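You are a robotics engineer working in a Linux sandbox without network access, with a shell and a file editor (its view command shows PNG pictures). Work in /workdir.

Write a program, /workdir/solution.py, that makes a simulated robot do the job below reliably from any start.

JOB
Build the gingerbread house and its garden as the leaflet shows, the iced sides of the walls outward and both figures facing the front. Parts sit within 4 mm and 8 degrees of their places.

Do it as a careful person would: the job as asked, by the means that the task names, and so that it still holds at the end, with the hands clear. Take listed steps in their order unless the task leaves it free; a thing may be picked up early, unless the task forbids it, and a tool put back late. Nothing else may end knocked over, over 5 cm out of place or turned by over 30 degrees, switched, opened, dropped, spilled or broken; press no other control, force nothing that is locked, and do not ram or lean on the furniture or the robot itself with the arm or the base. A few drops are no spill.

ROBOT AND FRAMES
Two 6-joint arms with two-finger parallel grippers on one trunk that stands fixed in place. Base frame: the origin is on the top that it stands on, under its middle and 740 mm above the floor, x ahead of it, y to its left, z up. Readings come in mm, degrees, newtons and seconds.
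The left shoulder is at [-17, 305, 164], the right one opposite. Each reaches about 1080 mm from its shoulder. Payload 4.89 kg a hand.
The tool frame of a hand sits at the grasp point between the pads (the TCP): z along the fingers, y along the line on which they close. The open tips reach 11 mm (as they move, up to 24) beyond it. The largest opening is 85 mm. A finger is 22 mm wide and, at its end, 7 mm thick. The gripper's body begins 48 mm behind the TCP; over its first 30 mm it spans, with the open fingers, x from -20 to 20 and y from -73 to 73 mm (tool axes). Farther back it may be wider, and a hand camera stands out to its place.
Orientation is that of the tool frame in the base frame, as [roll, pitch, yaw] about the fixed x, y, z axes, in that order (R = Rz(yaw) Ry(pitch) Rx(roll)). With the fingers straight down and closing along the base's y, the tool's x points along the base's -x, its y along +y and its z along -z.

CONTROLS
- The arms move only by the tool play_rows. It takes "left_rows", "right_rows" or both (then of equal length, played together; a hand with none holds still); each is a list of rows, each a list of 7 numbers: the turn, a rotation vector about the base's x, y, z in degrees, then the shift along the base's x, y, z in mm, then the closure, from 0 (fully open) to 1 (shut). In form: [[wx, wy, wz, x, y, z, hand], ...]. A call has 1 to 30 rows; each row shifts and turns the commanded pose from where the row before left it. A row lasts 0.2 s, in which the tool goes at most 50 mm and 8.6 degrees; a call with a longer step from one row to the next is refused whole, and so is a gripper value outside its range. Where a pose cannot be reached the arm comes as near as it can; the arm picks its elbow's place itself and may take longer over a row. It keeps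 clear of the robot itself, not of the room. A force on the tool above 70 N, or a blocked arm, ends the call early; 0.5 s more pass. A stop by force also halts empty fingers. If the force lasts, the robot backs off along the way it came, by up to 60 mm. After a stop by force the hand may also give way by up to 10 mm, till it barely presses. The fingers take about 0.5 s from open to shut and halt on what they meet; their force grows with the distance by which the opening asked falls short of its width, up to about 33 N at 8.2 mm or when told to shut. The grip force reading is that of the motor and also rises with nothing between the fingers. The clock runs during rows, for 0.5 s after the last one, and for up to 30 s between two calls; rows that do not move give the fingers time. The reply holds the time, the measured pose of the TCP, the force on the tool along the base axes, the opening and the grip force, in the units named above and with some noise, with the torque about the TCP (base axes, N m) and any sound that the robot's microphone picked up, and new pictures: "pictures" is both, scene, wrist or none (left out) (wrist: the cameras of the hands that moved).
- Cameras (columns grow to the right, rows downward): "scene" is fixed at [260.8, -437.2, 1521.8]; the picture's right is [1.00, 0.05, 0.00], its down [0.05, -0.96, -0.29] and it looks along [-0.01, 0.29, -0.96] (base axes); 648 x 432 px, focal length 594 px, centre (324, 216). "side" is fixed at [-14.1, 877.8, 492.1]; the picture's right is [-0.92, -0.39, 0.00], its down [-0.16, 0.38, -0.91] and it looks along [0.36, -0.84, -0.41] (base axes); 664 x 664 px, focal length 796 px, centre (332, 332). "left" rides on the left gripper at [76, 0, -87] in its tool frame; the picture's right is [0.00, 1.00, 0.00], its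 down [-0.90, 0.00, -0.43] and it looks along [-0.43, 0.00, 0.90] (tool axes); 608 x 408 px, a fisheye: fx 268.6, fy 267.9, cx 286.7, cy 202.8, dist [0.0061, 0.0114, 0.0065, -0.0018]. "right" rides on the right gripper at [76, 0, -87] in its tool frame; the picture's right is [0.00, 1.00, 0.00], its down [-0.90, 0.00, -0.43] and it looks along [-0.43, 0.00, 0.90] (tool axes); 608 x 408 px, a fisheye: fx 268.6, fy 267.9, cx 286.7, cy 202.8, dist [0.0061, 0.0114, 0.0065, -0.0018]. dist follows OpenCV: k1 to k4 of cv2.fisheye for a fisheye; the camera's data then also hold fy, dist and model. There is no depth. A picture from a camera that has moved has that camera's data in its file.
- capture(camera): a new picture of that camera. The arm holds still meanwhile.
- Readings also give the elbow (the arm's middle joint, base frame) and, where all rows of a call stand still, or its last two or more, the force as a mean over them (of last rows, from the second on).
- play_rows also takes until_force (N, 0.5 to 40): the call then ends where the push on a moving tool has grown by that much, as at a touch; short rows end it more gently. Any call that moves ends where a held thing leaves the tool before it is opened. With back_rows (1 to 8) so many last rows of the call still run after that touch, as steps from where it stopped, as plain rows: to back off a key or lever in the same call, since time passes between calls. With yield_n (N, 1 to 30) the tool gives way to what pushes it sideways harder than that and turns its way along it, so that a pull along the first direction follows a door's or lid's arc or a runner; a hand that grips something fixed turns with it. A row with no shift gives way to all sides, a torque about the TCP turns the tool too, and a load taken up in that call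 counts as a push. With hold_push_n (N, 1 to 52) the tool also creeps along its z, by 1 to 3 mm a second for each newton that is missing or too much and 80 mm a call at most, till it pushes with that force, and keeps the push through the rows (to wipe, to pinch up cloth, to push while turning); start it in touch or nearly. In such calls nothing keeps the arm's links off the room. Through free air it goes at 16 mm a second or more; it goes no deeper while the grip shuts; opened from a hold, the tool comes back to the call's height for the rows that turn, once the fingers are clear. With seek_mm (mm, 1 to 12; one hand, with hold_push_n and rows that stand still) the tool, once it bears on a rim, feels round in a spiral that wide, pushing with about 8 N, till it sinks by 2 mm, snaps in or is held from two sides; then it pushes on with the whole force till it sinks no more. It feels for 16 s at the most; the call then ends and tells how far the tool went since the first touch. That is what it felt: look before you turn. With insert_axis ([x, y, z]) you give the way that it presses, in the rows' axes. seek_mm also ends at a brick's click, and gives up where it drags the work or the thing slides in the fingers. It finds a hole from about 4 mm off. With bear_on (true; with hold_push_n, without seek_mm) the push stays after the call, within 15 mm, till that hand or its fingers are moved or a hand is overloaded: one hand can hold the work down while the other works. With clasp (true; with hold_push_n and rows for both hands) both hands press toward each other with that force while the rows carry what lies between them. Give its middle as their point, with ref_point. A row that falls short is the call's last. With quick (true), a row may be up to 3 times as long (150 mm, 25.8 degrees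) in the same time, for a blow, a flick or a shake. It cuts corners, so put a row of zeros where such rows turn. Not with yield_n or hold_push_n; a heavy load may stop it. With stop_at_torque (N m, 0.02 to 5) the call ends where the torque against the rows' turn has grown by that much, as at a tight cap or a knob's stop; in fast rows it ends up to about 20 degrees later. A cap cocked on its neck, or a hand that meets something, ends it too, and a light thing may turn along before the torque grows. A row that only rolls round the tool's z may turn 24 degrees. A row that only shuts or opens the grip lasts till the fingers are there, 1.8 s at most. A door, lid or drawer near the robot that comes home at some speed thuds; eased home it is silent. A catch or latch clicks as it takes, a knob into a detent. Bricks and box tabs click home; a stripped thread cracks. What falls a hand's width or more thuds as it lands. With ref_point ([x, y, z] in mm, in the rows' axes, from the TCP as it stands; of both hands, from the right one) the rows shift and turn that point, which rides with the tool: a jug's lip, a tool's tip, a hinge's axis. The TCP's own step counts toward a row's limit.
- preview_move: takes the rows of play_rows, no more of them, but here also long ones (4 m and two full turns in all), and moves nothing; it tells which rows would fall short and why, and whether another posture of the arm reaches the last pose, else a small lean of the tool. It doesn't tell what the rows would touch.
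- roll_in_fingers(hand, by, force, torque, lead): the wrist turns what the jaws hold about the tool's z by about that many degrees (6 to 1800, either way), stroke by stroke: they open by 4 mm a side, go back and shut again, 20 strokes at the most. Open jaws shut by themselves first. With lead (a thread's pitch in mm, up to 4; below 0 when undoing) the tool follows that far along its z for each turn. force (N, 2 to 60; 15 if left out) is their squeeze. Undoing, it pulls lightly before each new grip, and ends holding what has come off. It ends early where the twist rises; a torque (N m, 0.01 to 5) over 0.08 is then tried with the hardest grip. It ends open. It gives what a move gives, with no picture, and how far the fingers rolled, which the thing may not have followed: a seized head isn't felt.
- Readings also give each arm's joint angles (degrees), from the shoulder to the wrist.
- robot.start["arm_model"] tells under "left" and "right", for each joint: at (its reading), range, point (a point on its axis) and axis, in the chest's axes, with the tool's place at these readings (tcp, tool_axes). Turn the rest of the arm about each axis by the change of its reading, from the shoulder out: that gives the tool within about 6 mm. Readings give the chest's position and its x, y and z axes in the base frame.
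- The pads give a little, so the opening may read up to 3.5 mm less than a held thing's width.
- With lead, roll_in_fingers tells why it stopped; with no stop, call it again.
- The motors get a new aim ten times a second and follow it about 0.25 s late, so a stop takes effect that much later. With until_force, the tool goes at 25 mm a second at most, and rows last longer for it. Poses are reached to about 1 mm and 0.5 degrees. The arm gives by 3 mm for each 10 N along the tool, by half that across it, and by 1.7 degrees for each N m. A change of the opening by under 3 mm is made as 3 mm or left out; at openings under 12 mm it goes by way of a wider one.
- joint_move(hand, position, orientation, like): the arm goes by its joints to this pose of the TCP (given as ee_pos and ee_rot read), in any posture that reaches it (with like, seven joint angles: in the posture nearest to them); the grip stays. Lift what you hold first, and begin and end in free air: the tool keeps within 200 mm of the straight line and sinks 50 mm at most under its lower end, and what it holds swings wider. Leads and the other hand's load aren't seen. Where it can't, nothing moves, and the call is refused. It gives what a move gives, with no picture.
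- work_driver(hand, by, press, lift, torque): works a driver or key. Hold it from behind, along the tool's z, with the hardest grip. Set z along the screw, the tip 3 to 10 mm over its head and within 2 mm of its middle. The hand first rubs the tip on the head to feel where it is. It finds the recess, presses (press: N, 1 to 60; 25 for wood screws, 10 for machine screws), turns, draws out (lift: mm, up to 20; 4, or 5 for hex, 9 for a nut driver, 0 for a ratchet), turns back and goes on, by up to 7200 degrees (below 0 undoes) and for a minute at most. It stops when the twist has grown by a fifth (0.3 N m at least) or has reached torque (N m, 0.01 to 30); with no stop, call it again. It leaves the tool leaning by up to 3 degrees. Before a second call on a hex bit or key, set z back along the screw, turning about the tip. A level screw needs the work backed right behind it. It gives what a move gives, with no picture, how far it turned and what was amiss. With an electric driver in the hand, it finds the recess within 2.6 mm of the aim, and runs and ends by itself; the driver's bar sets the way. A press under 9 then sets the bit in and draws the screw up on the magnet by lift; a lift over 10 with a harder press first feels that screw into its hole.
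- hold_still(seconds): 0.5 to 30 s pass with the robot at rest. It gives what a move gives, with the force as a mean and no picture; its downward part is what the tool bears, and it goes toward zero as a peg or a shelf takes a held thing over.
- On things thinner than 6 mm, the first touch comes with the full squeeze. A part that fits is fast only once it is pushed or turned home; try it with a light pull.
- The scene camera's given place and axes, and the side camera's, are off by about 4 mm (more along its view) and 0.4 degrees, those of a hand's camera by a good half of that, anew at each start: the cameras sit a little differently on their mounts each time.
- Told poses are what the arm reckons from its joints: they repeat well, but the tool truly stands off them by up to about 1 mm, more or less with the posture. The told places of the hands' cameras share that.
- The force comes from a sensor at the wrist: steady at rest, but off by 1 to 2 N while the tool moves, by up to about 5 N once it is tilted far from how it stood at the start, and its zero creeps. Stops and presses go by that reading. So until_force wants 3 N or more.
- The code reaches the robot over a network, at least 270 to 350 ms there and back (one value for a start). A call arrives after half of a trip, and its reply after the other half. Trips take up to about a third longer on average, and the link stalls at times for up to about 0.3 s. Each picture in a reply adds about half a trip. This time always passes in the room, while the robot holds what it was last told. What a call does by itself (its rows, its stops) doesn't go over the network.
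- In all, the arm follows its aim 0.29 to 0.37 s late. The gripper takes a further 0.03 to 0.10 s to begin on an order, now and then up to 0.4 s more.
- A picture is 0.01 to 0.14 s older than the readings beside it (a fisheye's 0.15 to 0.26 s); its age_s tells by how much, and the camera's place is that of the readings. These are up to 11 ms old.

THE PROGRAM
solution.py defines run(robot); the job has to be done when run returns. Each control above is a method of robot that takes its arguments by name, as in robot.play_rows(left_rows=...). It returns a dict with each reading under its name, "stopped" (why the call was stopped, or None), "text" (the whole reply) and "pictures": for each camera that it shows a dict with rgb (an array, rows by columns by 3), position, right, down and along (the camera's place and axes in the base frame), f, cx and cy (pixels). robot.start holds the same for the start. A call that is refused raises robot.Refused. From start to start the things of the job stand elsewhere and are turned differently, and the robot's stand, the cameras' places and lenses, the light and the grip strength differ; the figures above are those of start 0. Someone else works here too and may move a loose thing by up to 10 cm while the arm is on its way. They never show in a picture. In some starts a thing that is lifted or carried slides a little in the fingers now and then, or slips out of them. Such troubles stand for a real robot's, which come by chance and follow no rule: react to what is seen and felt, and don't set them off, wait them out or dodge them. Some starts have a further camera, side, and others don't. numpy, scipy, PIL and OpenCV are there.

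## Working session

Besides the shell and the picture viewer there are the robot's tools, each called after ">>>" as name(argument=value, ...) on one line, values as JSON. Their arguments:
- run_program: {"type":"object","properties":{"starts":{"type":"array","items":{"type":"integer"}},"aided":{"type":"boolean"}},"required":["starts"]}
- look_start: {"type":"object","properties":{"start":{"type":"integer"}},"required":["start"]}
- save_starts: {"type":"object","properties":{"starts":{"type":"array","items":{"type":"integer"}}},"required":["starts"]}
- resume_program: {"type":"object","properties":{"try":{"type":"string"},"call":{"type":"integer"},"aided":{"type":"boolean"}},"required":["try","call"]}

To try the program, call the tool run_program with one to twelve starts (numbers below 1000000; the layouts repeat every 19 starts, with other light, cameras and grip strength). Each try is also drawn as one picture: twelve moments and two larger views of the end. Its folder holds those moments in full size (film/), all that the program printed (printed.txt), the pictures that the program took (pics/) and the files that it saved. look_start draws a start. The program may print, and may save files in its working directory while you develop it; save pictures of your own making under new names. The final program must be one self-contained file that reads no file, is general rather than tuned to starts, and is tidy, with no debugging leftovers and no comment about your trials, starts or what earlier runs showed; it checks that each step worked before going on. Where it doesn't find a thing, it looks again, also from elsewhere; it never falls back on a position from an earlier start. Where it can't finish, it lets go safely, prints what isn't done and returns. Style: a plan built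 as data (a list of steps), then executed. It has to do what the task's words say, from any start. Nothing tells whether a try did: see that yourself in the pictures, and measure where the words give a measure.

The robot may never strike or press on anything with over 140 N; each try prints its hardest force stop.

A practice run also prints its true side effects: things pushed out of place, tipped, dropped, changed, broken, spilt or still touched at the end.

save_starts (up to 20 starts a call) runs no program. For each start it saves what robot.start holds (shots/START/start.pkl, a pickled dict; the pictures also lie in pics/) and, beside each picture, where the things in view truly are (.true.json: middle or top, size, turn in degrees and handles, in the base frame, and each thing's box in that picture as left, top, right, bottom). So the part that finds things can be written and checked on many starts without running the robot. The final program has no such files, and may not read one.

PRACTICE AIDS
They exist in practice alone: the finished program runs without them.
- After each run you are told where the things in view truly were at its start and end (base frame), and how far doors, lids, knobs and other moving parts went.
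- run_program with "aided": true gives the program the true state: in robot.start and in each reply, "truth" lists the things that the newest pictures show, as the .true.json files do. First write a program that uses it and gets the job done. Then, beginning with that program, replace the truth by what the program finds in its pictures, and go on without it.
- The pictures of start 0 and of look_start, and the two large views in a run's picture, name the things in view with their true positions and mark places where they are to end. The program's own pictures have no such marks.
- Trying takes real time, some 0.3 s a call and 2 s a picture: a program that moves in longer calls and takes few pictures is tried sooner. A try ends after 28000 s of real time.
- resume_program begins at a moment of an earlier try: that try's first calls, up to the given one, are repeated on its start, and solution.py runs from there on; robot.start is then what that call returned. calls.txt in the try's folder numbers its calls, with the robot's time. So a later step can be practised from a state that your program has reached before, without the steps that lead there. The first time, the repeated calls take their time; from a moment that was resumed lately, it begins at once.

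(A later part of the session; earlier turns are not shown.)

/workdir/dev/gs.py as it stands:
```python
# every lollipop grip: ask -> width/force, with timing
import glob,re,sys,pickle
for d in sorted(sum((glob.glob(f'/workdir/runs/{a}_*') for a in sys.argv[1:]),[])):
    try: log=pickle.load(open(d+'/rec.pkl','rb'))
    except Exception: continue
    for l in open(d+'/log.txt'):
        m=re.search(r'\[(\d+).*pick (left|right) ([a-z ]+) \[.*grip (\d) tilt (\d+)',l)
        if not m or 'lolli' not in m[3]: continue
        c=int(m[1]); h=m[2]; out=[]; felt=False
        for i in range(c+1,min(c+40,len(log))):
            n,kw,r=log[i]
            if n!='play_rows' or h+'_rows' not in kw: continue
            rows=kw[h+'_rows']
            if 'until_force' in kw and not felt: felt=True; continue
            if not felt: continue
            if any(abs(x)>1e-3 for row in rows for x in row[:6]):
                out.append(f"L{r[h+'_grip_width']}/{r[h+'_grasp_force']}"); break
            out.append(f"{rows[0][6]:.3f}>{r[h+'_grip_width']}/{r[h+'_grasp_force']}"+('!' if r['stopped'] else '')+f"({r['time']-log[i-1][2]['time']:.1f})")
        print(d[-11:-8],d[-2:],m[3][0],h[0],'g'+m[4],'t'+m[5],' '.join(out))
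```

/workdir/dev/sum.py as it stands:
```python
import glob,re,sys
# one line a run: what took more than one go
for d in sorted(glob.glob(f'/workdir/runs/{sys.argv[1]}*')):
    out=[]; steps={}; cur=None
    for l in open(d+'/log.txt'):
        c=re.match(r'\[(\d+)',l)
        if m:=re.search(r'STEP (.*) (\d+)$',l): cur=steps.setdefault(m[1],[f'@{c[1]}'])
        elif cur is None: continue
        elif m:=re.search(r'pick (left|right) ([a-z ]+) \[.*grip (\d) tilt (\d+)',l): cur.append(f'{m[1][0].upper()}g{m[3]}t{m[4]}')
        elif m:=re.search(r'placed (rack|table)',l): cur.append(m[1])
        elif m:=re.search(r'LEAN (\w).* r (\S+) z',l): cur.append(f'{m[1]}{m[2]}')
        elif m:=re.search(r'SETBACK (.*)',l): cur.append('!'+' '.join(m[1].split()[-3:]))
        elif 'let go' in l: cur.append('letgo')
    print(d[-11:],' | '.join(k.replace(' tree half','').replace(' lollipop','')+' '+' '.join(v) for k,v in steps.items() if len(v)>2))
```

>>> run_program(starts=[92,93,95,96,97,98,99,100,101,102,103,104])

```text
start 92: the program ran to its end; ended at 1980 s after 734 calls; force stops 0; side effects: none; picture: runs/033_start92/film.png
truly, at the start (base frame, mm): iced house board middle [285.0, 97.0, 13.0], turned -87.0 degrees; gingerbread gable middle [381.0, 337.0, 60.0], turned -92.0 degrees; gingerbread gable middle [397.0, -143.0, 60.0], turned -90.0 degrees; gingerbread wall middle [334.0, 316.0, 36.0], turned -92.0 degrees; gingerbread wall middle [351.0, -121.0, 36.0], turned -90.0 degrees; forked tree half middle [337.0, 400.0, 38.0], turned -92.0 degrees; forked tree half middle [351.0, -205.0, 38.0], turned -90.0 degrees; pointed tree half middle [384.0, 449.0, 46.0], turned -92.0 degrees; pointed tree half middle [397.0, -255.0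, 46.0], turned -90.0 degrees; gingerbread man middle [339.0, 462.0, 40.0], turned -92.0 degrees; snowman biscuit middle [351.0, -267.0, 41.0], turned -90.0 degrees; biscuit fence middle [234.0, 450.0, 26.0], turned -92.0 degrees; biscuit fence middle [247.0, -251.0, 26.0], turned -90.0 degrees; gingerbread roof panel middle [227.0, 338.0, 20.0], turned -92.0 degrees; lollipop middle [286.0, 456.0, 37.0], turned -92.0 degrees; gingerbread roof panel middle [243.0, -139.0, 20.0], turned -90.0 degrees
truly, at the end (base frame, mm): iced house board middle [285.0, 97.0, 13.0], turned -87.0 degrees; gingerbread gable middle [370.0, 102.0, 64.0], turned 94.0 degrees; gingerbread gable middle [273.0, 97.0, 64.0], turned -86.0 degrees; gingerbread wall middle [319.0, 146.0, 40.0], turned -176.0 degrees; gingerbread wall middle [325.0, 53.0, 40.0], turned 4.0 degrees; forked tree half middle [331.0, 208.0, 42.0], turned -176.0 degrees; forked tree half middle [344.0, -7.0, 42.0], turned 3.0 degrees; pointed tree half middle [331.0, 208.0, 50.0], turned -86.0 degrees; pointed tree half middle [344.0, -7.0, 50.0], turned -87.0 degrees; gingerbread man middle [226.0, 128.0, 44.0], turned -87.0 degrees; snowman biscuit middle [230.0, 54.0, 45.0], turned -87.0 degrees; biscuit fence middle [201.0, -5.0, 30.0], turned 93.0 degrees; biscuit fence middle [190.0, 187.0, 30.0], turned 94.0 degrees; gingerbread roof panel middle [323.0, 63.0, 100.0], turned -177.0 degrees; lollipop middle [245.0, 203.0, 41.0], turned 19.0 degrees; gingerbread roof panel middle [319.0, 136.0, 100.0], turned 3.0 degrees
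left roof panel: the roof panel has slipped out of the fingers
The house and its garden are built.

start 93: the program ran to its end; ended at 2009 s after 743 calls; force stops 0; side effects: none; picture: runs/033_start93/film.png
truly, at the start (base frame, mm): iced house board middle [305.0, 150.0, 13.0], turned -92.0 degrees; gingerbread gable middle [405.0, 389.0, 60.0], turned -93.0 degrees; gingerbread gable middle [397.0, -93.0, 60.0], turned -90.0 degrees; gingerbread wall middle [358.0, 369.0, 36.0], turned -93.0 degrees; gingerbread wall middle [351.0, -71.0, 36.0], turned -90.0 degrees; forked tree half middle [362.0, 453.0, 38.0], turned -93.0 degrees; forked tree half middle [351.0, -155.0, 38.0], turned -90.0 degrees; pointed tree half middle [411.0, 500.0, 46.0], turned -93.0 degrees; pointed tree half middle [397.0, -205.0, 46.0], turned -90.0 degrees; gingerbread man middle [366.0, 515.0, 40.0], turned -93.0 degrees; snowman biscuit middle [351.0, -217.0, 41.0], turned -90.0 degrees; biscuit fence middle [261.0, 504.0, 26.0], turned -93.0 degrees; biscuit fence middle [247.0, -201.0, 26.0], turned -90.0 degrees; gingerbread roof panel middle [251.0, 392.0, 20.0], turned -93.0 degrees; lollipop middle [153.0, 510.0, 7.0], turned -148.0 degrees; gingerbread roof panel middle [243.0, -89.0, 20.0], turned -90.0 degrees
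truly, at the end (base frame, mm): iced house board middle [305.0, 150.0, 13.0], turned -92.0 degrees; gingerbread gable middle [390.0, 146.0, 64.0], turned 88.0 degrees; gingerbread gable middle [293.0, 150.0, 64.0], turned -92.0 degrees; gingerbread wall middle [343.0, 195.0, 40.0], turned 178.0 degrees; gingerbread wall middle [340.0, 102.0, 40.0], turned -2.0 degrees; forked tree half middle [360.0, 255.0, 42.0], turned -2.0 degrees; forked tree half middle [353.0, 40.0, 42.0], turned -1.0 degrees; pointed tree half middle [360.0, 255.0, 50.0], turned 88.0 degrees; pointed tree half middle [353.0, 40.0, 50.0], turned -91.0 degrees; gingerbread man middle [248.0, 186.0, 44.0], turned -92.0 degrees; snowman biscuit middle [246.0, 112.0, 45.0], turned -92.0 degrees; biscuit fence middle [219.0, 248.0, 30.0], turned 88.0 degrees; biscuit fence middle [212.0, 58.0, 30.0], turned -92.0 degrees; gingerbread roof panel middle [340.0, 111.0, 100.0], turned -2.0 degrees; lollipop middle [276.0, 258.0, 41.0], turned 130.0 degrees; gingerbread roof panel middle [343.0, 185.0, 100.0], turned 178.0 degrees
orange lollipop: the orange lollipop is not where it was
orange lollipop: the orange lollipop is not where it was
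orange lollipop: the orange lollipop is not where it was
orange lollipop: the orange lollipop is not where it was
orange lollipop: the orange lollipop is not where it was
orange lollipop: the orange lollipop is not where it was
orange lollipop: the orange lollipop is not where it was
orange lollipop: the orange lollipop has shifted too far in the fingers
The house and its garden are built.

start 95: the program ran to its end; ended at 1725 s after 640 calls; force stops 0; side effects: none; picture: runs/033_start95/film.png
truly, at the start (base frame, mm): iced house board middle [269.0, 64.0, 13.0], turned -5.0 degrees; gingerbread gable middle [365.0, 278.0, 60.0], turned -92.0 degrees; gingerbread gable middle [335.0, -189.0, 60.0], turned -89.0 degrees; gingerbread wall middle [318.0, 258.0, 36.0], turned -92.0 degrees; gingerbread wall middle [289.0, -168.0, 36.0], turned -89.0 degrees; forked tree half middle [321.0, 342.0, 38.0], turned -92.0 degrees; forked tree half middle [289.0, -252.0, 38.0], turned -89.0 degrees; pointed tree half middle [369.0, 390.0, 46.0], turned -92.0 degrees; pointed tree half middle [336.0, -301.0, 46.0], turned -89.0 degrees; gingerbread man middle [323.0, 404.0, 40.0], turned -92.0 degrees; snowman biscuit middle [290.0, -314.0, 41.0], turned -89.0 degrees; biscuit fence middle [219.0, 391.0, 26.0], turned -92.0 degrees; biscuit fence middle [186.0, -299.0, 26.0], turned -89.0 degrees; gingerbread roof panel middle [211.0, 279.0, 20.0], turned -92.0 degrees; lollipop middle [263.0, 415.0, 18.0], turned 163.0 degrees; gingerbread roof panel middle [181.0, -187.0, 20.0], turned -89.0 degrees
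truly, at the end (base frame, mm): iced house board middle [269.0, 64.0, 13.0], turned -5.0 degrees; gingerbread gable middle [277.0, 149.0, 64.0], turned 175.0 degrees; gingerbread gable middle [268.0, 52.0, 64.0], turned -5.0 degrees; gingerbread wall middle [226.0, 104.0, 40.0], turned -95.0 degrees; gingerbread wall middle [319.0, 97.0, 40.0], turned 85.0 degrees; forked tree half middle [166.0, 125.0, 42.0], turned -96.0 degrees; forked tree half middle [381.0, 107.0, 42.0], turned 85.0 degrees; pointed tree half middle [166.0, 125.0, 50.0], turned -5.0 degrees; pointed tree half middle [381.0, 107.0, 50.0], turned -5.0 degrees; gingerbread man middle [231.0, 9.0, 44.0], turned -5.0 degrees; snowman biscuit middle [304.0, 3.0, 45.0], turned -5.0 degrees; biscuit fence middle [356.0, -34.0, 30.0], turned 175.0 degrees; biscuit fence middle [166.0, -17.0, 30.0], turned 175.0 degrees; gingerbread roof panel middle [236.0, 104.0, 100.0], turned -95.0 degrees; lollipop middle [158.0, 42.0, 41.0], turned 160.0 degrees; gingerbread roof panel middle [309.0, 97.0, 100.0], turned -95.0 degrees
right forked tree half: the forked tree half does not go into its place
The house and its garden are built.

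start 96: the program ran to its end; ended at 2287 s after 796 calls; force stops 0; side effects: none; picture: runs/033_start96/film.png
truly, at the start (base frame, mm): iced house board middle [247.0, 150.0, 13.0], turned -89.0 degrees; gingerbread gable middle [347.0, 384.0, 60.0], turned -92.0 degrees; gingerbread gable middle [347.0, -93.0, 60.0], turned -90.0 degrees; gingerbread wall middle [300.0, 364.0, 36.0], turned -92.0 degrees; gingerbread wall middle [301.0, -71.0, 36.0], turned -90.0 degrees; forked tree half middle [303.0, 448.0, 38.0], turned -92.0 degrees; forked tree half middle [301.0, -155.0, 38.0], turned -90.0 degrees; pointed tree half middle [351.0, 496.0, 46.0], turned -92.0 degrees; pointed tree half middle [347.0, -205.0, 46.0], turned -90.0 degrees; gingerbread man middle [305.0, 510.0, 40.0], turned -92.0 degrees; snowman biscuit middle [301.0, -217.0, 41.0], turned -90.0 degrees; biscuit fence middle [201.0, 497.0, 26.0], turned -92.0 degrees; biscuit fence middle [197.0, -201.0, 26.0], turned -90.0 degrees; gingerbread roof panel middle [193.0, 386.0, 20.0], turned -92.0 degrees; lollipop middle [156.0, 541.0, 18.0], turned 27.0 degrees; gingerbread roof panel middle [193.0, -89.0, 20.0], turned -90.0 degrees
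truly, at the end (base frame, mm): iced house board middle [247.0, 150.0, 13.0], turned -89.0 degrees; gingerbread gable middle [331.0, 151.0, 64.0], turned 91.0 degrees; gingerbread gable middle [235.0, 150.0, 64.0], turned -89.0 degrees; gingerbread wall middle [282.0, 196.0, 40.0], turned -179.0 degrees; gingerbread wall middle [283.0, 104.0, 40.0], turned 0.0 degrees; forked tree half middle [298.0, 258.0, 42.0], turned 1.0 degrees; forked tree half middle [300.0, 42.0, 42.0], turned 1.0 degrees; pointed tree half middle [298.0, 258.0, 50.0], turned -89.0 degrees; pointed tree half middle [300.0, 42.0, 50.0], turned -89.0 degrees; gingerbread man middle [189.0, 183.0, 44.0], turned -89.0 degrees; snowman biscuit middle [190.0, 108.0, 45.0], turned -89.0 degrees; biscuit fence middle [158.0, 53.0, 30.0], turned 90.0 degrees; biscuit fence middle [156.0, 245.0, 30.0], turned 91.0 degrees; gingerbread roof panel middle [283.0, 113.0, 100.0], turned 1.0 degrees; lollipop middle [213.0, 258.0, 41.0], turned -60.0 degrees; gingerbread roof panel middle [282.0, 187.0, 100.0], turned -179.0 degrees
right wall: the wall has slipped out of the fingers
left roof panel: the roof panel has slipped out of the fingers
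right roof panel: the roof panel is not where it was
purple lollipop: the left arm did not arrive (it fell short)
The house and its garden are built.

start 97: the program ran to its end; ended at 1847 s after 661 calls; force stops 0; side effects: none; picture: runs/033_start97/film.png
truly, at the start (base frame, mm): iced house board middle [255.0, 100.0, 13.0], turned -90.0 degrees; gingerbread gable middle [347.0, 333.0, 60.0], turned -93.0 degrees; gingerbread gable middle [347.0, -143.0, 60.0], turned -90.0 degrees; gingerbread wall middle [300.0, 314.0, 36.0], turned -93.0 degrees; gingerbread wall middle [301.0, -121.0, 36.0], turned -90.0 degrees; forked tree half middle [305.0, 398.0, 38.0], turned -93.0 degrees; forked tree half middle [301.0, -205.0, 38.0], turned -90.0 degrees; pointed tree half middle [353.0, 445.0, 46.0], turned -93.0 degrees; pointed tree half middle [347.0, -255.0, 46.0], turned -90.0 degrees; gingerbread man middle [308.0, 459.0, 40.0], turned -93.0 degrees; snowman biscuit middle [301.0, -267.0, 41.0], turned -90.0 degrees; biscuit fence middle [203.0, 449.0, 26.0], turned -93.0 degrees; biscuit fence middle [197.0, -251.0, 26.0], turned -90.0 degrees; gingerbread roof panel middle [193.0, 337.0, 20.0], turned -93.0 degrees; lollipop middle [255.0, 454.0, 37.0], turned -93.0 degrees; gingerbread roof panel middle [176.0, -123.0, 20.0], turned -95.0 degrees
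truly, at the end (base frame, mm): iced house board middle [255.0, 100.0, 13.0], turned -90.0 degrees; gingerbread gable middle [340.0, 100.0, 64.0], turned 90.0 degrees; gingerbread gable middle [243.0, 100.0, 64.0], turned -90.0 degrees; gingerbread wall middle [292.0, 146.0, 40.0], turned 180.0 degrees; gingerbread wall middle [291.0, 54.0, 40.0], turned 0.0 degrees; forked tree half middle [308.0, 208.0, 42.0], turned 0.0 degrees; forked tree half middle [308.0, -8.0, 42.0], turned 0.0 degrees; pointed tree half middle [307.0, 208.0, 50.0], turned 90.0 degrees; pointed tree half middle [308.0, -7.0, 50.0], turned -90.0 degrees; gingerbread man middle [197.0, 134.0, 44.0], turned -90.0 degrees; snowman biscuit middle [197.0, 60.0, 45.0], turned -90.0 degrees; biscuit fence middle [165.0, 4.0, 30.0], turned 90.0 degrees; biscuit fence middle [165.0, 196.0, 30.0], turned 89.0 degrees; gingerbread roof panel middle [291.0, 63.0, 100.0], turned 0.0 degrees; lollipop middle [223.0, 208.0, 41.0], turned 119.0 degrees; gingerbread roof panel middle [291.0, 137.0, 100.0], turned -180.0 degrees
purple lollipop: the fingers met something on their way to the purple lollipop
The house and its garden are built.

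start 98: the program ran to its end; ended at 1545 s after 595 calls; force stops 0; side effects: none; picture: runs/033_start98/film.png
truly, at the start (base frame, mm): iced house board middle [303.0, 153.0, 13.0], turned -91.0 degrees; gingerbread gable middle [397.0, 393.0, 60.0], turned -90.0 degrees; gingerbread gable middle [400.0, -83.0, 60.0], turned -83.0 degrees; gingerbread wall middle [351.0, 371.0, 36.0], turned -90.0 degrees; gingerbread wall middle [351.0, -67.0, 36.0], turned -83.0 degrees; forked tree half middle [351.0, 455.0, 38.0], turned -90.0 degrees; forked tree half middle [361.0, -150.0, 38.0], turned -83.0 degrees; pointed tree half middle [397.0, 505.0, 46.0], turned -90.0 degrees; pointed tree half middle [413.0, -194.0, 46.0], turned -83.0 degrees; gingerbread man middle [351.0, 517.0, 40.0], turned -90.0 degrees; snowman biscuit middle [369.0, -212.0, 41.0], turned -83.0 degrees; biscuit fence middle [247.0, 501.0, 26.0], turned -90.0 degrees; biscuit fence middle [263.0, -208.0, 26.0], turned -83.0 degrees; gingerbread roof panel middle [243.0, 389.0, 20.0], turned -90.0 degrees; lollipop middle [186.0, 481.0, 18.0], turned 80.0 degrees; gingerbread roof panel middle [246.0, -97.0, 20.0], turned -83.0 degrees
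truly, at the end (base frame, mm): iced house board middle [303.0, 153.0, 13.0], turned -91.0 degrees; gingerbread gable middle [387.0, 152.0, 64.0], turned 89.0 degrees; gingerbread gable middle [291.0, 153.0, 64.0], turned -91.0 degrees; gingerbread wall middle [340.0, 199.0, 40.0], turned 180.0 degrees; gingerbread wall middle [338.0, 106.0, 40.0], turned -1.0 degrees; forked tree half middle [357.0, 260.0, 42.0], turned 179.0 degrees; forked tree half middle [354.0, 45.0, 42.0], turned -1.0 degrees; pointed tree half middle [357.0, 260.0, 50.0], turned -91.0 degrees; pointed tree half middle [354.0, 45.0, 50.0], turned 89.0 degrees; gingerbread man middle [245.0, 188.0, 44.0], turned -91.0 degrees; snowman biscuit middle [244.0, 113.0, 45.0], turned -90.0 degrees; biscuit fence middle [212.0, 58.0, 30.0], turned 89.0 degrees; biscuit fence middle [215.0, 250.0, 30.0], turned 90.0 degrees; gingerbread roof panel middle [339.0, 116.0, 100.0], turned -1.0 degrees; lollipop middle [272.0, 263.0, 41.0], turned -49.0 degrees; gingerbread roof panel middle [340.0, 189.0, 100.0], turned 179.0 degrees
left fence: the left arm cannot make way
The house and its garden are built.

start 99: the program ran to its end; ended at 2167 s after 773 calls; force stops 0; side effects: none; picture: runs/033_start99/film.png
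truly, at the start (base frame, mm): iced house board middle [271.0, 123.0, 13.0], turned -175.0 degrees; gingerbread gable middle [346.0, 388.0, 60.0], turned -88.0 degrees; gingerbread gable middle [347.0, -93.0, 60.0], turned -90.0 degrees; gingerbread wall middle [301.0, 365.0, 36.0], turned -88.0 degrees; gingerbread wall middle [301.0, -71.0, 36.0], turned -90.0 degrees; forked tree half middle [298.0, 449.0, 38.0], turned -88.0 degrees; forked tree half middle [301.0, -155.0, 38.0], turned -90.0 degrees; pointed tree half middle [342.0, 500.0, 46.0], turned -88.0 degrees; pointed tree half middle [347.0, -205.0, 46.0], turned -90.0 degrees; gingerbread man middle [296.0, 510.0, 40.0], turned -88.0 degrees; snowman biscuit middle [301.0, -217.0, 41.0], turned -90.0 degrees; biscuit fence middle [192.0, 491.0, 26.0], turned -88.0 degrees; biscuit fence middle [197.0, -201.0, 26.0], turned -90.0 degrees; gingerbread roof panel middle [245.0, 331.0, 20.0], turned 94.0 degrees; lollipop middle [257.0, 546.0, 18.0], turned -21.0 degrees; gingerbread roof panel middle [193.0, -89.0, 20.0], turned -90.0 degrees
truly, at the end (base frame, mm): iced house board middle [271.0, 123.0, 13.0], turned -175.0 degrees; gingerbread gable middle [270.0, 135.0, 64.0], turned -175.0 degrees; gingerbread gable middle [278.0, 39.0, 64.0], turned 5.0 degrees; gingerbread wall middle [228.0, 83.0, 40.0], turned -85.0 degrees; gingerbread wall middle [321.0, 91.0, 40.0], turned 95.0 degrees; forked tree half middle [168.0, 62.0, 42.0], turned -85.0 degrees; forked tree half middle [383.0, 80.0, 42.0], turned 95.0 degrees; pointed tree half middle [168.0, 62.0, 50.0], turned -175.0 degrees; pointed tree half middle [383.0, 80.0, 50.0], turned -176.0 degrees; gingerbread man middle [301.0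, 183.0, 44.0], turned -175.0 degrees; snowman biscuit middle [228.0, 177.0, 45.0], turned -176.0 degrees; biscuit fence middle [168.0, 205.0, 30.0], turned 5.0 degrees; biscuit fence middle [360.0, 220.0, 30.0], turned 5.0 degrees; gingerbread roof panel middle [238.0, 84.0, 100.0], turned 95.0 degrees; lollipop middle [376.0, 164.0, 41.0], turned -10.0 degrees; gingerbread roof panel middle [311.0, 90.0, 100.0], turned 95.0 degrees
The house and its garden are built.

start 100: the program ran to its end; ended at 1560 s after 606 calls; force stops 0; side effects: none; picture: runs/033_start100/film.png
truly, at the start (base frame, mm): iced house board middle [305.0, 100.0, 13.0], turned -90.0 degrees; gingerbread gable middle [397.0, 343.0, 60.0], turned -90.0 degrees; gingerbread gable middle [397.0, -143.0, 60.0], turned -90.0 degrees; gingerbread wall middle [351.0, 321.0, 36.0], turned -90.0 degrees; gingerbread wall middle [351.0, -121.0, 36.0], turned -90.0 degrees; forked tree half middle [351.0, 405.0, 38.0], turned -90.0 degrees; forked tree half middle [351.0, -205.0, 38.0], turned -90.0 degrees; pointed tree half middle [397.0, 455.0, 46.0], turned -90.0 degrees; pointed tree half middle [397.0, -255.0, 46.0], turned -90.0 degrees; gingerbread man middle [351.0, 467.0, 40.0], turned -90.0 degrees; snowman biscuit middle [351.0, -267.0, 41.0], turned -90.0 degrees; biscuit fence middle [247.0, 451.0, 26.0], turned -90.0 degrees; biscuit fence middle [247.0, -251.0, 26.0], turned -90.0 degrees; gingerbread roof panel middle [228.0, 334.0, 20.0], turned -38.0 degrees; lollipop middle [333.0, 490.0, 10.0], turned 8.0 degrees; gingerbread roof panel middle [224.0, -130.0, 20.0], turned 80.0 degrees
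truly, at the end (base frame, mm): iced house board middle [305.0, 100.0, 13.0], turned -90.0 degrees; gingerbread gable middle [390.0, 100.0, 64.0], turned 90.0 degrees; gingerbread gable middle [293.0, 100.0, 64.0], turned -90.0 degrees; gingerbread wall middle [342.0, 146.0, 40.0], turned 180.0 degrees; gingerbread wall middle [341.0, 54.0, 40.0], turned 0.0 degrees; forked tree half middle [357.0, 208.0, 42.0], turned 0.0 degrees; forked tree half middle [357.0, -8.0, 42.0], turned 0.0 degrees; pointed tree half middle [358.0, 208.0, 50.0], turned -90.0 degrees; pointed tree half middle [357.0, -7.0, 50.0], turned -90.0 degrees; gingerbread man middle [247.0, 135.0, 44.0], turned -90.0 degrees; snowman biscuit middle [247.0, 59.0, 45.0], turned -90.0 degrees; biscuit fence middle [215.0, 4.0, 30.0], turned 90.0 degrees; biscuit fence middle [215.0, 196.0, 30.0], turned 90.0 degrees; gingerbread roof panel middle [341.0, 63.0, 100.0], turned 0.0 degrees; lollipop middle [270.0, 209.0, 41.0], turned -173.0 degrees; gingerbread roof panel middle [341.0, 137.0, 100.0], turned 0.0 degrees
The house and its garden are built.

start 101: the program ran to its end; ended at 1596 s after 618 calls; force stops 0; side effects: none; picture: runs/033_start101/film.png
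truly, at the start (base frame, mm): iced house board middle [246.0, 51.0, 13.0], turned -90.0 degrees; gingerbread gable middle [348.0, 292.0, 60.0], turned -89.0 degrees; gingerbread gable middle [347.0, -193.0, 60.0], turned -90.0 degrees; gingerbread wall middle [302.0, 269.0, 36.0], turned -89.0 degrees; gingerbread wall middle [301.0, -171.0, 36.0], turned -90.0 degrees; forked tree half middle [301.0, 353.0, 38.0], turned -89.0 degrees; forked tree half middle [301.0, -255.0, 38.0], turned -90.0 degrees; pointed tree half middle [346.0, 404.0, 46.0], turned -89.0 degrees; pointed tree half middle [347.0, -305.0, 46.0], turned -90.0 degrees; gingerbread man middle [300.0, 415.0, 40.0], turned -89.0 degrees; snowman biscuit middle [301.0, -317.0, 41.0], turned -90.0 degrees; biscuit fence middle [196.0, 398.0, 26.0], turned -89.0 degrees; biscuit fence middle [197.0, -301.0, 26.0], turned -90.0 degrees; gingerbread roof panel middle [194.0, 286.0, 20.0], turned -89.0 degrees; lollipop middle [248.0, 406.0, 37.0], turned -89.0 degrees; gingerbread roof panel middle [193.0, -189.0, 20.0], turned -90.0 degrees
truly, at the end (base frame, mm): iced house board middle [246.0, 51.0, 13.0], turned -90.0 degrees; gingerbread gable middle [330.0, 50.0, 64.0], turned 90.0 degrees; gingerbread gable middle [233.0, 51.0, 64.0], turned -90.0 degrees; gingerbread wall middle [281.0, 97.0, 40.0], turned 180.0 degrees; gingerbread wall middle [282.0, 4.0, 40.0], turned 0.0 degrees; forked tree half middle [297.0, 158.0, 42.0], turned 0.0 degrees; forked tree half middle [297.0, -58.0, 42.0], turned 0.0 degrees; pointed tree half middle [298.0, 158.0, 50.0], turned -90.0 degrees; pointed tree half middle [298.0, -58.0, 50.0], turned 90.0 degrees; gingerbread man middle [187.0, 85.0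, 44.0], turned -90.0 degrees; snowman biscuit middle [187.0, 11.0, 45.0], turned -90.0 degrees; biscuit fence middle [156.0, -46.0, 30.0], turned -90.0 degrees; biscuit fence middle [156.0, 147.0, 30.0], turned 90.0 degrees; gingerbread roof panel middle [282.0, 14.0, 100.0], turned 0.0 degrees; lollipop middle [212.0, 157.0, 41.0], turned 16.0 degrees; gingerbread roof panel middle [282.0, 87.0, 100.0], turned 180.0 degrees
The house and its garden are built.

start 102: the program ran to its end; ended at 2163 s after 795 calls; force stops 0; side effects: none; picture: runs/033_start102/film.png
truly, at the start (base frame, mm): iced house board middle [304.0, 97.0, 13.0], turned -89.0 degrees; gingerbread gable middle [381.0, 338.0, 60.0], turned -93.0 degrees; gingerbread gable middle [410.0, -142.0, 60.0], turned -89.0 degrees; gingerbread wall middle [334.0, 318.0, 36.0], turned -93.0 degrees; gingerbread wall middle [363.0, -121.0, 36.0], turned -89.0 degrees; forked tree half middle [338.0, 402.0, 38.0], turned -93.0 degrees; forked tree half middle [365.0, -205.0, 38.0], turned -89.0 degrees; pointed tree half middle [386.0, 450.0, 46.0], turned -93.0 degrees; pointed tree half middle [412.0, -254.0, 46.0], turned -89.0 degrees; gingerbread man middle [341.0, 464.0, 40.0], turned -93.0 degrees; snowman biscuit middle [366.0, -267.0, 41.0], turned -89.0 degrees; biscuit fence middle [236.0, 453.0, 26.0], turned -93.0 degrees; biscuit fence middle [262.0, -253.0, 26.0], turned -89.0 degrees; gingerbread roof panel middle [227.0, 341.0, 20.0], turned -93.0 degrees; lollipop middle [203.0, 486.0, 18.0], turned 4.0 degrees; gingerbread roof panel middle [256.0, -142.0, 20.0], turned -89.0 degrees
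truly, at the end (base frame, mm): iced house board middle [206.0, 100.0, 13.0], turned -88.0 degrees; gingerbread gable middle [291.0, 102.0, 64.0], turned 91.0 degrees; gingerbread gable middle [194.0, 100.0, 64.0], turned -88.0 degrees; gingerbread wall middle [241.0, 147.0, 40.0], turned -179.0 degrees; gingerbread wall middle [243.0, 55.0, 40.0], turned 2.0 degrees; forked tree half middle [255.0, 209.0, 42.0], turned 2.0 degrees; forked tree half middle [261.0, -7.0, 42.0], turned 2.0 degrees; pointed tree half middle [256.0, 209.0, 50.0], turned -89.0 degrees; pointed tree half middle [261.0, -7.0, 50.0], turned 92.0 degrees; gingerbread man middle [147.0, 133.0, 44.0], turned -89.0 degrees; snowman biscuit middle [149.0, 58.0, 45.0], turned -88.0 degrees; biscuit fence middle [114.0, 193.0, 30.0], turned -88.0 degrees; biscuit fence middle [118.0, 1.0, 30.0], turned -89.0 degrees; gingerbread roof panel middle [242.0, 64.0, 100.0], turned -179.0 degrees; lollipop middle [170.0, 206.0, 40.0], turned -142.0 degrees; gingerbread roof panel middle [241.0, 138.0, 100.0], turned 1.0 degrees
back gable: the board is not where it was
left roof panel: the roof panel has slipped out of the fingers
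orange lollipop: it is not plain where the stem of the orange lollipop points
The house and its garden are built.

start 103: the program ran to its end; ended at 1618 s after 624 calls; force stops 0; side effects: none; picture: runs/033_start103/film.png
truly, at the start (base frame, mm): iced house board middle [238.0, 163.0, 13.0], turned 10.0 degrees; gingerbread gable middle [347.0, 393.0, 60.0], turned -90.0 degrees; gingerbread gable middle [344.0, -91.0, 60.0], turned -87.0 degrees; gingerbread wall middle [301.0, 371.0, 36.0], turned -90.0 degrees; gingerbread wall middle [297.0, -72.0, 36.0], turned -87.0 degrees; forked tree half middle [301.0, 455.0, 38.0], turned -90.0 degrees; forked tree half middle [301.0, -156.0, 38.0], turned -87.0 degrees; pointed tree half middle [347.0, 505.0, 46.0], turned -90.0 degrees; pointed tree half middle [350.0, -203.0, 46.0], turned -87.0 degrees; gingerbread man middle [301.0, 517.0, 40.0], turned -90.0 degrees; snowman biscuit middle [305.0, -218.0, 41.0], turned -87.0 degrees; biscuit fence middle [197.0, 501.0, 26.0], turned -90.0 degrees; biscuit fence middle [200.0, -208.0, 26.0], turned -87.0 degrees; gingerbread roof panel middle [193.0, 389.0, 20.0], turned -90.0 degrees; lollipop middle [266.0, 524.0, 18.0], turned -161.0 degrees; gingerbread roof panel middle [190.0, -96.0, 20.0], turned -87.0 degrees
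truly, at the end (base frame, mm): iced house board middle [238.0, 163.0, 13.0], turned 10.0 degrees; gingerbread gable middle [223.0, 246.0, 64.0], turned -170.0 degrees; gingerbread gable middle [241.0, 150.0, 64.0], turned 10.0 degrees; gingerbread wall middle [186.0, 190.0, 40.0], turned -80.0 degrees; gingerbread wall middle [278.0, 206.0, 40.0], turned 100.0 degrees; forked tree half middle [123.0, 195.0, 42.0], turned -81.0 degrees; forked tree half middle [335.0, 233.0, 42.0], turned 100.0 degrees; pointed tree half middle [123.0, 195.0, 50.0], turned -171.0 degrees; pointed tree half middle [335.0, 233.0, 50.0], turned -169.0 degrees; gingerbread man middle [215.0, 100.0, 44.0], turned 10.0 degrees; snowman biscuit middle [287.0, 113.0, 45.0], turned 10.0 degrees; biscuit fence middle [349.0, 91.0, 30.0], turned -170.0 degrees; biscuit fence middle [160.0, 57.0, 30.0], turned -170.0 degrees; gingerbread roof panel middle [268.0, 205.0, 100.0], turned 100.0 degrees; lollipop middle [139.0, 112.0, 41.0], turned 68.0 degrees; gingerbread roof panel middle [196.0, 191.0, 100.0], turned -80.0 degrees
The house and its garden are built.

start 104: the program ran to its end; ended at 1660 s after 652 calls; force stops 0; side effects: none; picture: runs/033_start104/film.png
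truly, at the start (base frame, mm): iced house board middle [241.0, 150.0, 13.0], turned -93.0 degrees; gingerbread gable middle [340.0, 396.0, 60.0], turned -88.0 degrees; gingerbread gable middle [347.0, -93.0, 60.0], turned -90.0 degrees; gingerbread wall middle [295.0, 372.0, 36.0], turned -88.0 degrees; gingerbread wall middle [301.0, -71.0, 36.0], turned -90.0 degrees; forked tree half middle [293.0, 456.0, 38.0], turned -88.0 degrees; forked tree half middle [301.0, -155.0, 38.0], turned -90.0 degrees; pointed tree half middle [337.0, 508.0, 46.0], turned -88.0 degrees; pointed tree half middle [347.0, -205.0, 46.0], turned -90.0 degrees; gingerbread man middle [291.0, 518.0, 40.0], turned -88.0 degrees; snowman biscuit middle [301.0, -217.0, 41.0], turned -90.0 degrees; biscuit fence middle [188.0, 500.0, 26.0], turned -88.0 degrees; biscuit fence middle [197.0, -201.0, 26.0], turned -90.0 degrees; gingerbread roof panel middle [186.0, 388.0, 20.0], turned -88.0 degrees; lollipop middle [234.0, 553.0, 10.0], turned 178.0 degrees; gingerbread roof panel middle [193.0, -89.0, 20.0], turned -90.0 degrees
truly, at the end (base frame, mm): iced house board middle [241.0, 150.0, 13.0], turned -93.0 degrees; gingerbread gable middle [326.0, 145.0, 64.0], turned 87.0 degrees; gingerbread gable middle [229.0, 150.0, 64.0], turned -93.0 degrees; gingerbread wall middle [280.0, 194.0, 40.0], turned 177.0 degrees; gingerbread wall middle [275.0, 101.0, 40.0], turned -3.0 degrees; forked tree half middle [298.0, 254.0, 42.0], turned -3.0 degrees; forked tree half middle [288.0, 39.0, 42.0], turned -3.0 degrees; pointed tree half middle [299.0, 254.0, 50.0], turned -93.0 degrees; pointed tree half middle [289.0, 39.0, 50.0], turned 86.0 degrees; gingerbread man middle [184.0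, 186.0, 44.0], turned -93.0 degrees; snowman biscuit middle [181.0, 113.0, 45.0], turned -93.0 degrees; biscuit fence middle [146.0, 58.0, 30.0], turned -93.0 degrees; biscuit fence middle [156.0, 249.0, 30.0], turned 87.0 degrees; gingerbread roof panel middle [275.0, 111.0, 100.0], turned -3.0 degrees; lollipop middle [211.0, 258.0, 41.0], turned -172.0 degrees; gingerbread roof panel middle [280.0, 184.0, 100.0], turned -3.0 degrees
orange lollipop: the orange lollipop is not where it was
The house and its garden are built.
```

```bash
cd /workdir; export OMP_NUM_THREADS=1; cp -r src tmp/src_033; python dev/sum.py 033; python dev/gs.py 033 | sed -E 's/0\.6[0-9]+>[0-9.]+\/[0-9.]+\([0-9.]+\) //g; s/\([0-9.]+\)//g; s/0\.7([0-9]+)>/\1>/g' | cut -c5-
```

```text
33_start100 orange @401 Lg1t50 o5.0 Lg0t0 o2.3 | purple @469 Rg0t0 rack Rg2t49 p2.7 | right fence @554 Lg2t24 o1.8 p3.7
33_start101 orange @416 Lg0t10 o2.0 | purple @460 Rg1t60 p2.0 | right fence @537 Lg0t48 rack Lg0t12 o1.3 p3.4
33_start102 back gable @32 Lg0t0 !where it was | left roof panel @160 Rg0t0 !of the fingers Lg1t5 | orange @440 Lg2t24 rack Rg2t48 !orange lollipop points o3.8 Lg0t0 o1.7 o2.6 p1.5 | purple @521 Rg3t0 table Rg1t40 p5.0 Rg0t0 p4.8 Rg0t0 p1.9 | right fence @685 Rg2t0 o5.6
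33_start103 orange @403 Lg1t50 o4.7 Lg0t0 o5.0 Lg0t0 o3.5 | purple @507 Rg3t31 p2.4 | right fence @573 Lg2t24 o4.0 p2.8
33_start104 orange @405 Lg1t50 !where it was Lg1t50 o1.5 | purple @472 Rg1t30 p5.3 Lg0t0 p3.4 | right fence @573 Lg2t36 rack Lg0t1 o1.8 p3.4
033_start92 left roof panel @167 Rg0t0 !of the fingers Lg0t3 | orange @463 Lg0t10 o0.7 | purple @505 Lg1t40 p4.4 Rg0t0 p5.9 Lg0t0 p1.8 o0.9 p1.6 | right fence @582 Lg2t24 o0.8 p5.1
033_start93 orange @400 Lg1t60 !where it was Lg1t60 !where it was Lg1t60 !where it was Lg1t60 !where it was Lg1t60 !where it was Lg1t60 !where it was Lg1t50 !where it was Lg1t60 !in the fingers o2.2 | purple @624 Rg0t0 p2.3 | right fence @693 Rg0t0 o3.3 p3.6
033_start95 right forked @266 Rg0t0 !into its place | orange @424 Lg1t50 o1.7 | purple @465 Rg2t49 p5.2 Lg0t0 p2.1 | right fence @585 Lg2t24 o3.8 p2.1
033_start96 right wall @122 Lg0t0 !of the fingers Rg0t0 | left roof panel @193 Lg0t0 !of the fingers Lg0t2 | right roof panel @262 Lg2t36 !where it was Lg1t24 | orange @498 Lg2t49 table Lg1t40 o3.3 Lg0t0 o2.2 o1.9 p3.5 | purple @570 Lg1t30 !(it fell short) !arm fell short p4.9 Lg0t0 p2.4 | right fence @689 Lg2t24 o5.4
033_start97 orange @397 Lg0t10 o2.4 | purple @433 Rg1t50 !the purple lollipop Rg2t48 p3.9 Rg0t0 p3.0 o3.1 p2.2 | right fence @524 Lg2t36 rack Lg0t0 o3.0 p4.8
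033_start98 orange @414 Lg1t30 o2.4 | purple @456 Lg1t20 p4.0 | left fence @498 Rg0t0 !cannot make way Rg0t0 | right fence @542 Lg0t36 o2.2 p4.4
033_start99 orange @410 Rg1t50 o3.2 Lg0t0 o3.4 o4.2 p5.6 Lg0t10 o2.3 o1.7 p1.8 | purple @452 Rg1t40 p4.1 Lg0t0 p2.2 o4.9 | right fence @518 Lg2t36 rack Lg0t12 o5.1
00 o l g1 t50 63>20.3/0.1 63>20.3/0.0 66>20.3/2.0 L20.3/1.7
00 o l g0 t0 66>20.3/0.0 66>20.3/2.0 L20.3/1.1
00 p r g2 t49 60>21.1/0.2! 60>21.1/1.5 63>21.1/2.2 L21.1/2.5
01 o l g0 t10 66>19.9/1.0 66>20.3/0.4 69>19.9/1.5 69>20.3/0.5 72>19.9/2.3 L19.9/1.6
01 p r g1 t60 63>20.6/0.0 63>20.3/0.5 66>20.3/0.2 66>20.3/0.2 69>19.9/1.4 69>19.9/0.5 72>19.9/1.8 L19.9/1.6
02 o r g2 t48 60>20.8/0.8! 60>20.8/0.0 63>20.4/1.7 L20.4/1.6
02 p r g3 t0 60>21.2/2.2 L21.2/2.1
02 p r g1 t40 63>20.4/1.0 63>20.4/0.5 66>20.4/0.5 66>20.4/1.4 69>20.4/1.2 69>20.0/2.2 L20.0/1.8
02 p r g0 t0 66>20.4/1.7 66>20.8/0.8 69>20.4/2.0 L20.4/2.2
02 p r g0 t0 66>20.4/0.0 66>20.4/0.1 69>20.0/1.5 69>20.0/1.1 72>20.0/2.1 L20.0/2.3
02 o l g0 t0 66>20.4/0.3 66>20.4/0.3 69>20.0/1.6 69>20.0/0.6 72>20.0/2.0 L20.0/2.2
03 o l g1 t50 63>20.4/0.5 63>20.4/0.0 66>20.4/1.8 L20.4/1.5
03 o l g0 t0 66>20.4/1.1 66>20.8/0.9 69>20.4/2.0 L20.4/1.8
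03 o l g0 t0 66>20.4/0.8 66>20.4/0.1 69>20.4/1.9 L20.4/2.2
03 p r g3 t31 60>21.1/1.0 60>20.8/0.2 63>20.8/1.9 L20.8/2.5
04 o l g1 t50 63>20.9/0.9 0.643>30.4/0.0
04 o l g1 t50 63>20.9/0.9 63>20.9/0.6 66>20.4/2.2 L20.4/2.1
04 p r g1 t30 63>20.4/0.1 63>20.4/0.0 66>20.4/0.2 66>20.4/0.0 69>20.0/1.7 L20.0/1.5
04 p l g0 t0 66>20.9/1.2 66>20.9/2.0 L20.9/2.4
92 o l g0 t10 66>20.3/0.6 66>20.3/0.2 69>19.9/0.9 69>20.3/0.5 72>19.9/1.1 72>19.9/1.9 L19.9/1.9
92 p l g1 t40 63>20.3/1.4 63>20.7/0.1 66>20.3/1.0 66>20.7/0.6 69>20.3/1.0 69>20.3/2.1 L20.3/1.1
92 p r g0 t0 66>20.3/0.7 66>20.3/0.1 69>20.3/0.8 69>20.3/0.8 72>20.3/1.8 L20.3/1.6
92 p l g0 t0 66>20.3/0.5 66>20.3/0.1 69>19.9/0.9 69>20.3/0.5 72>19.9/2.0 L19.9/0.7
93 o l g1 t60 
93 o l g1 t60 
93 o l g1 t60 
93 o l g1 t60 
93 o l g1 t60 
93 o l g1 t60 
93 o l g1 t50 63>21.2/2.5 L21.2/2.2
93 o l g1 t60 63>21.2/2.5 L21.2/2.2
93 p r g0 t0 66>20.8/2.1 L20.8/1.8
95 o l g1 t50 63>20.0/1.1 63>20.4/0.2 66>20.4/0.0 66>20.4/0.0 69>20.0/1.9 L20.0/2.1
95 p r g2 t49 60>20.0/0.1! 60>20.0/0.1 63>20.0/0.1 63>20.0/0.0 66>20.0/0.0 66>20.0/0.0 69>20.0/1.6 L20.0/1.9
95 p l g0 t0 66>20.0/0.0 66>20.0/0.0 69>20.0/0.1 69>20.0/0.0 72>20.0/0.1 72>20.0/0.2 75>19.6/1.4 75>19.6/0.5 78>19.6/2.0 L19.6/2.4
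96 o l g2 t49 60>21.6/2.0 L21.6/2.3
96 o l g1 t40 63>20.4/1.4 63>20.4/0.9 66>20.4/0.1 66>20.0/1.9 L20.0/1.8
96 p l g1 t30 63>20.4/1.6 63>20.4/0.4 66>20.0/1.9 L20.0/2.3
96 p l g0 t0 66>20.4/1.5 66>20.8/1.4 69>20.4/2.4 L20.4/2.5
96 o l g0 t0 66>20.4/2.1 L20.4/2.3
97 o l g0 t10 66>20.3/1.9 L20.3/2.6
97 p r g1 t50 L30.7/0.0
97 p r g2 t48 60>21.5/3.9 L21.5/3.5
97 p r g0 t0 66>20.3/0.7 66>20.3/1.7 69>20.3/0.3 69>20.3/2.2 L20.3/2.1
98 o l g1 t30 63>20.8/0.4 63>20.8/0.1 66>19.8/1.0 66>19.8/0.3 69>20.5/0.1 69>19.8/2.1 L19.8/2.1
98 p l g1 t20 63>20.8/0.1 63>20.5/1.2 66>20.5/0.9 66>20.5/0.1 69>19.8/1.8 L19.8/2.1
99 o r g1 t50 63>21.3/1.7 63>20.6/2.6 L20.6/2.9
99 p r g1 t40 63>20.3/1.4 63>20.3/0.5 66>20.3/0.2 66>20.3/0.1 69>19.9/1.9 L19.9/2.0
99 o l g0 t0 66>20.3/1.6 66>20.3/0.9 69>20.3/1.9 L20.3/2.1
99 p l g0 t0 66>19.9/0.2 66>19.9/0.0 69>19.9/1.6 69>19.9/0.8 72>19.9/2.6 L19.9/2.2
99 o l g0 t10 66>20.3/1.3 66>20.3/1.0 69>20.3/2.0 L20.3/2.2
```

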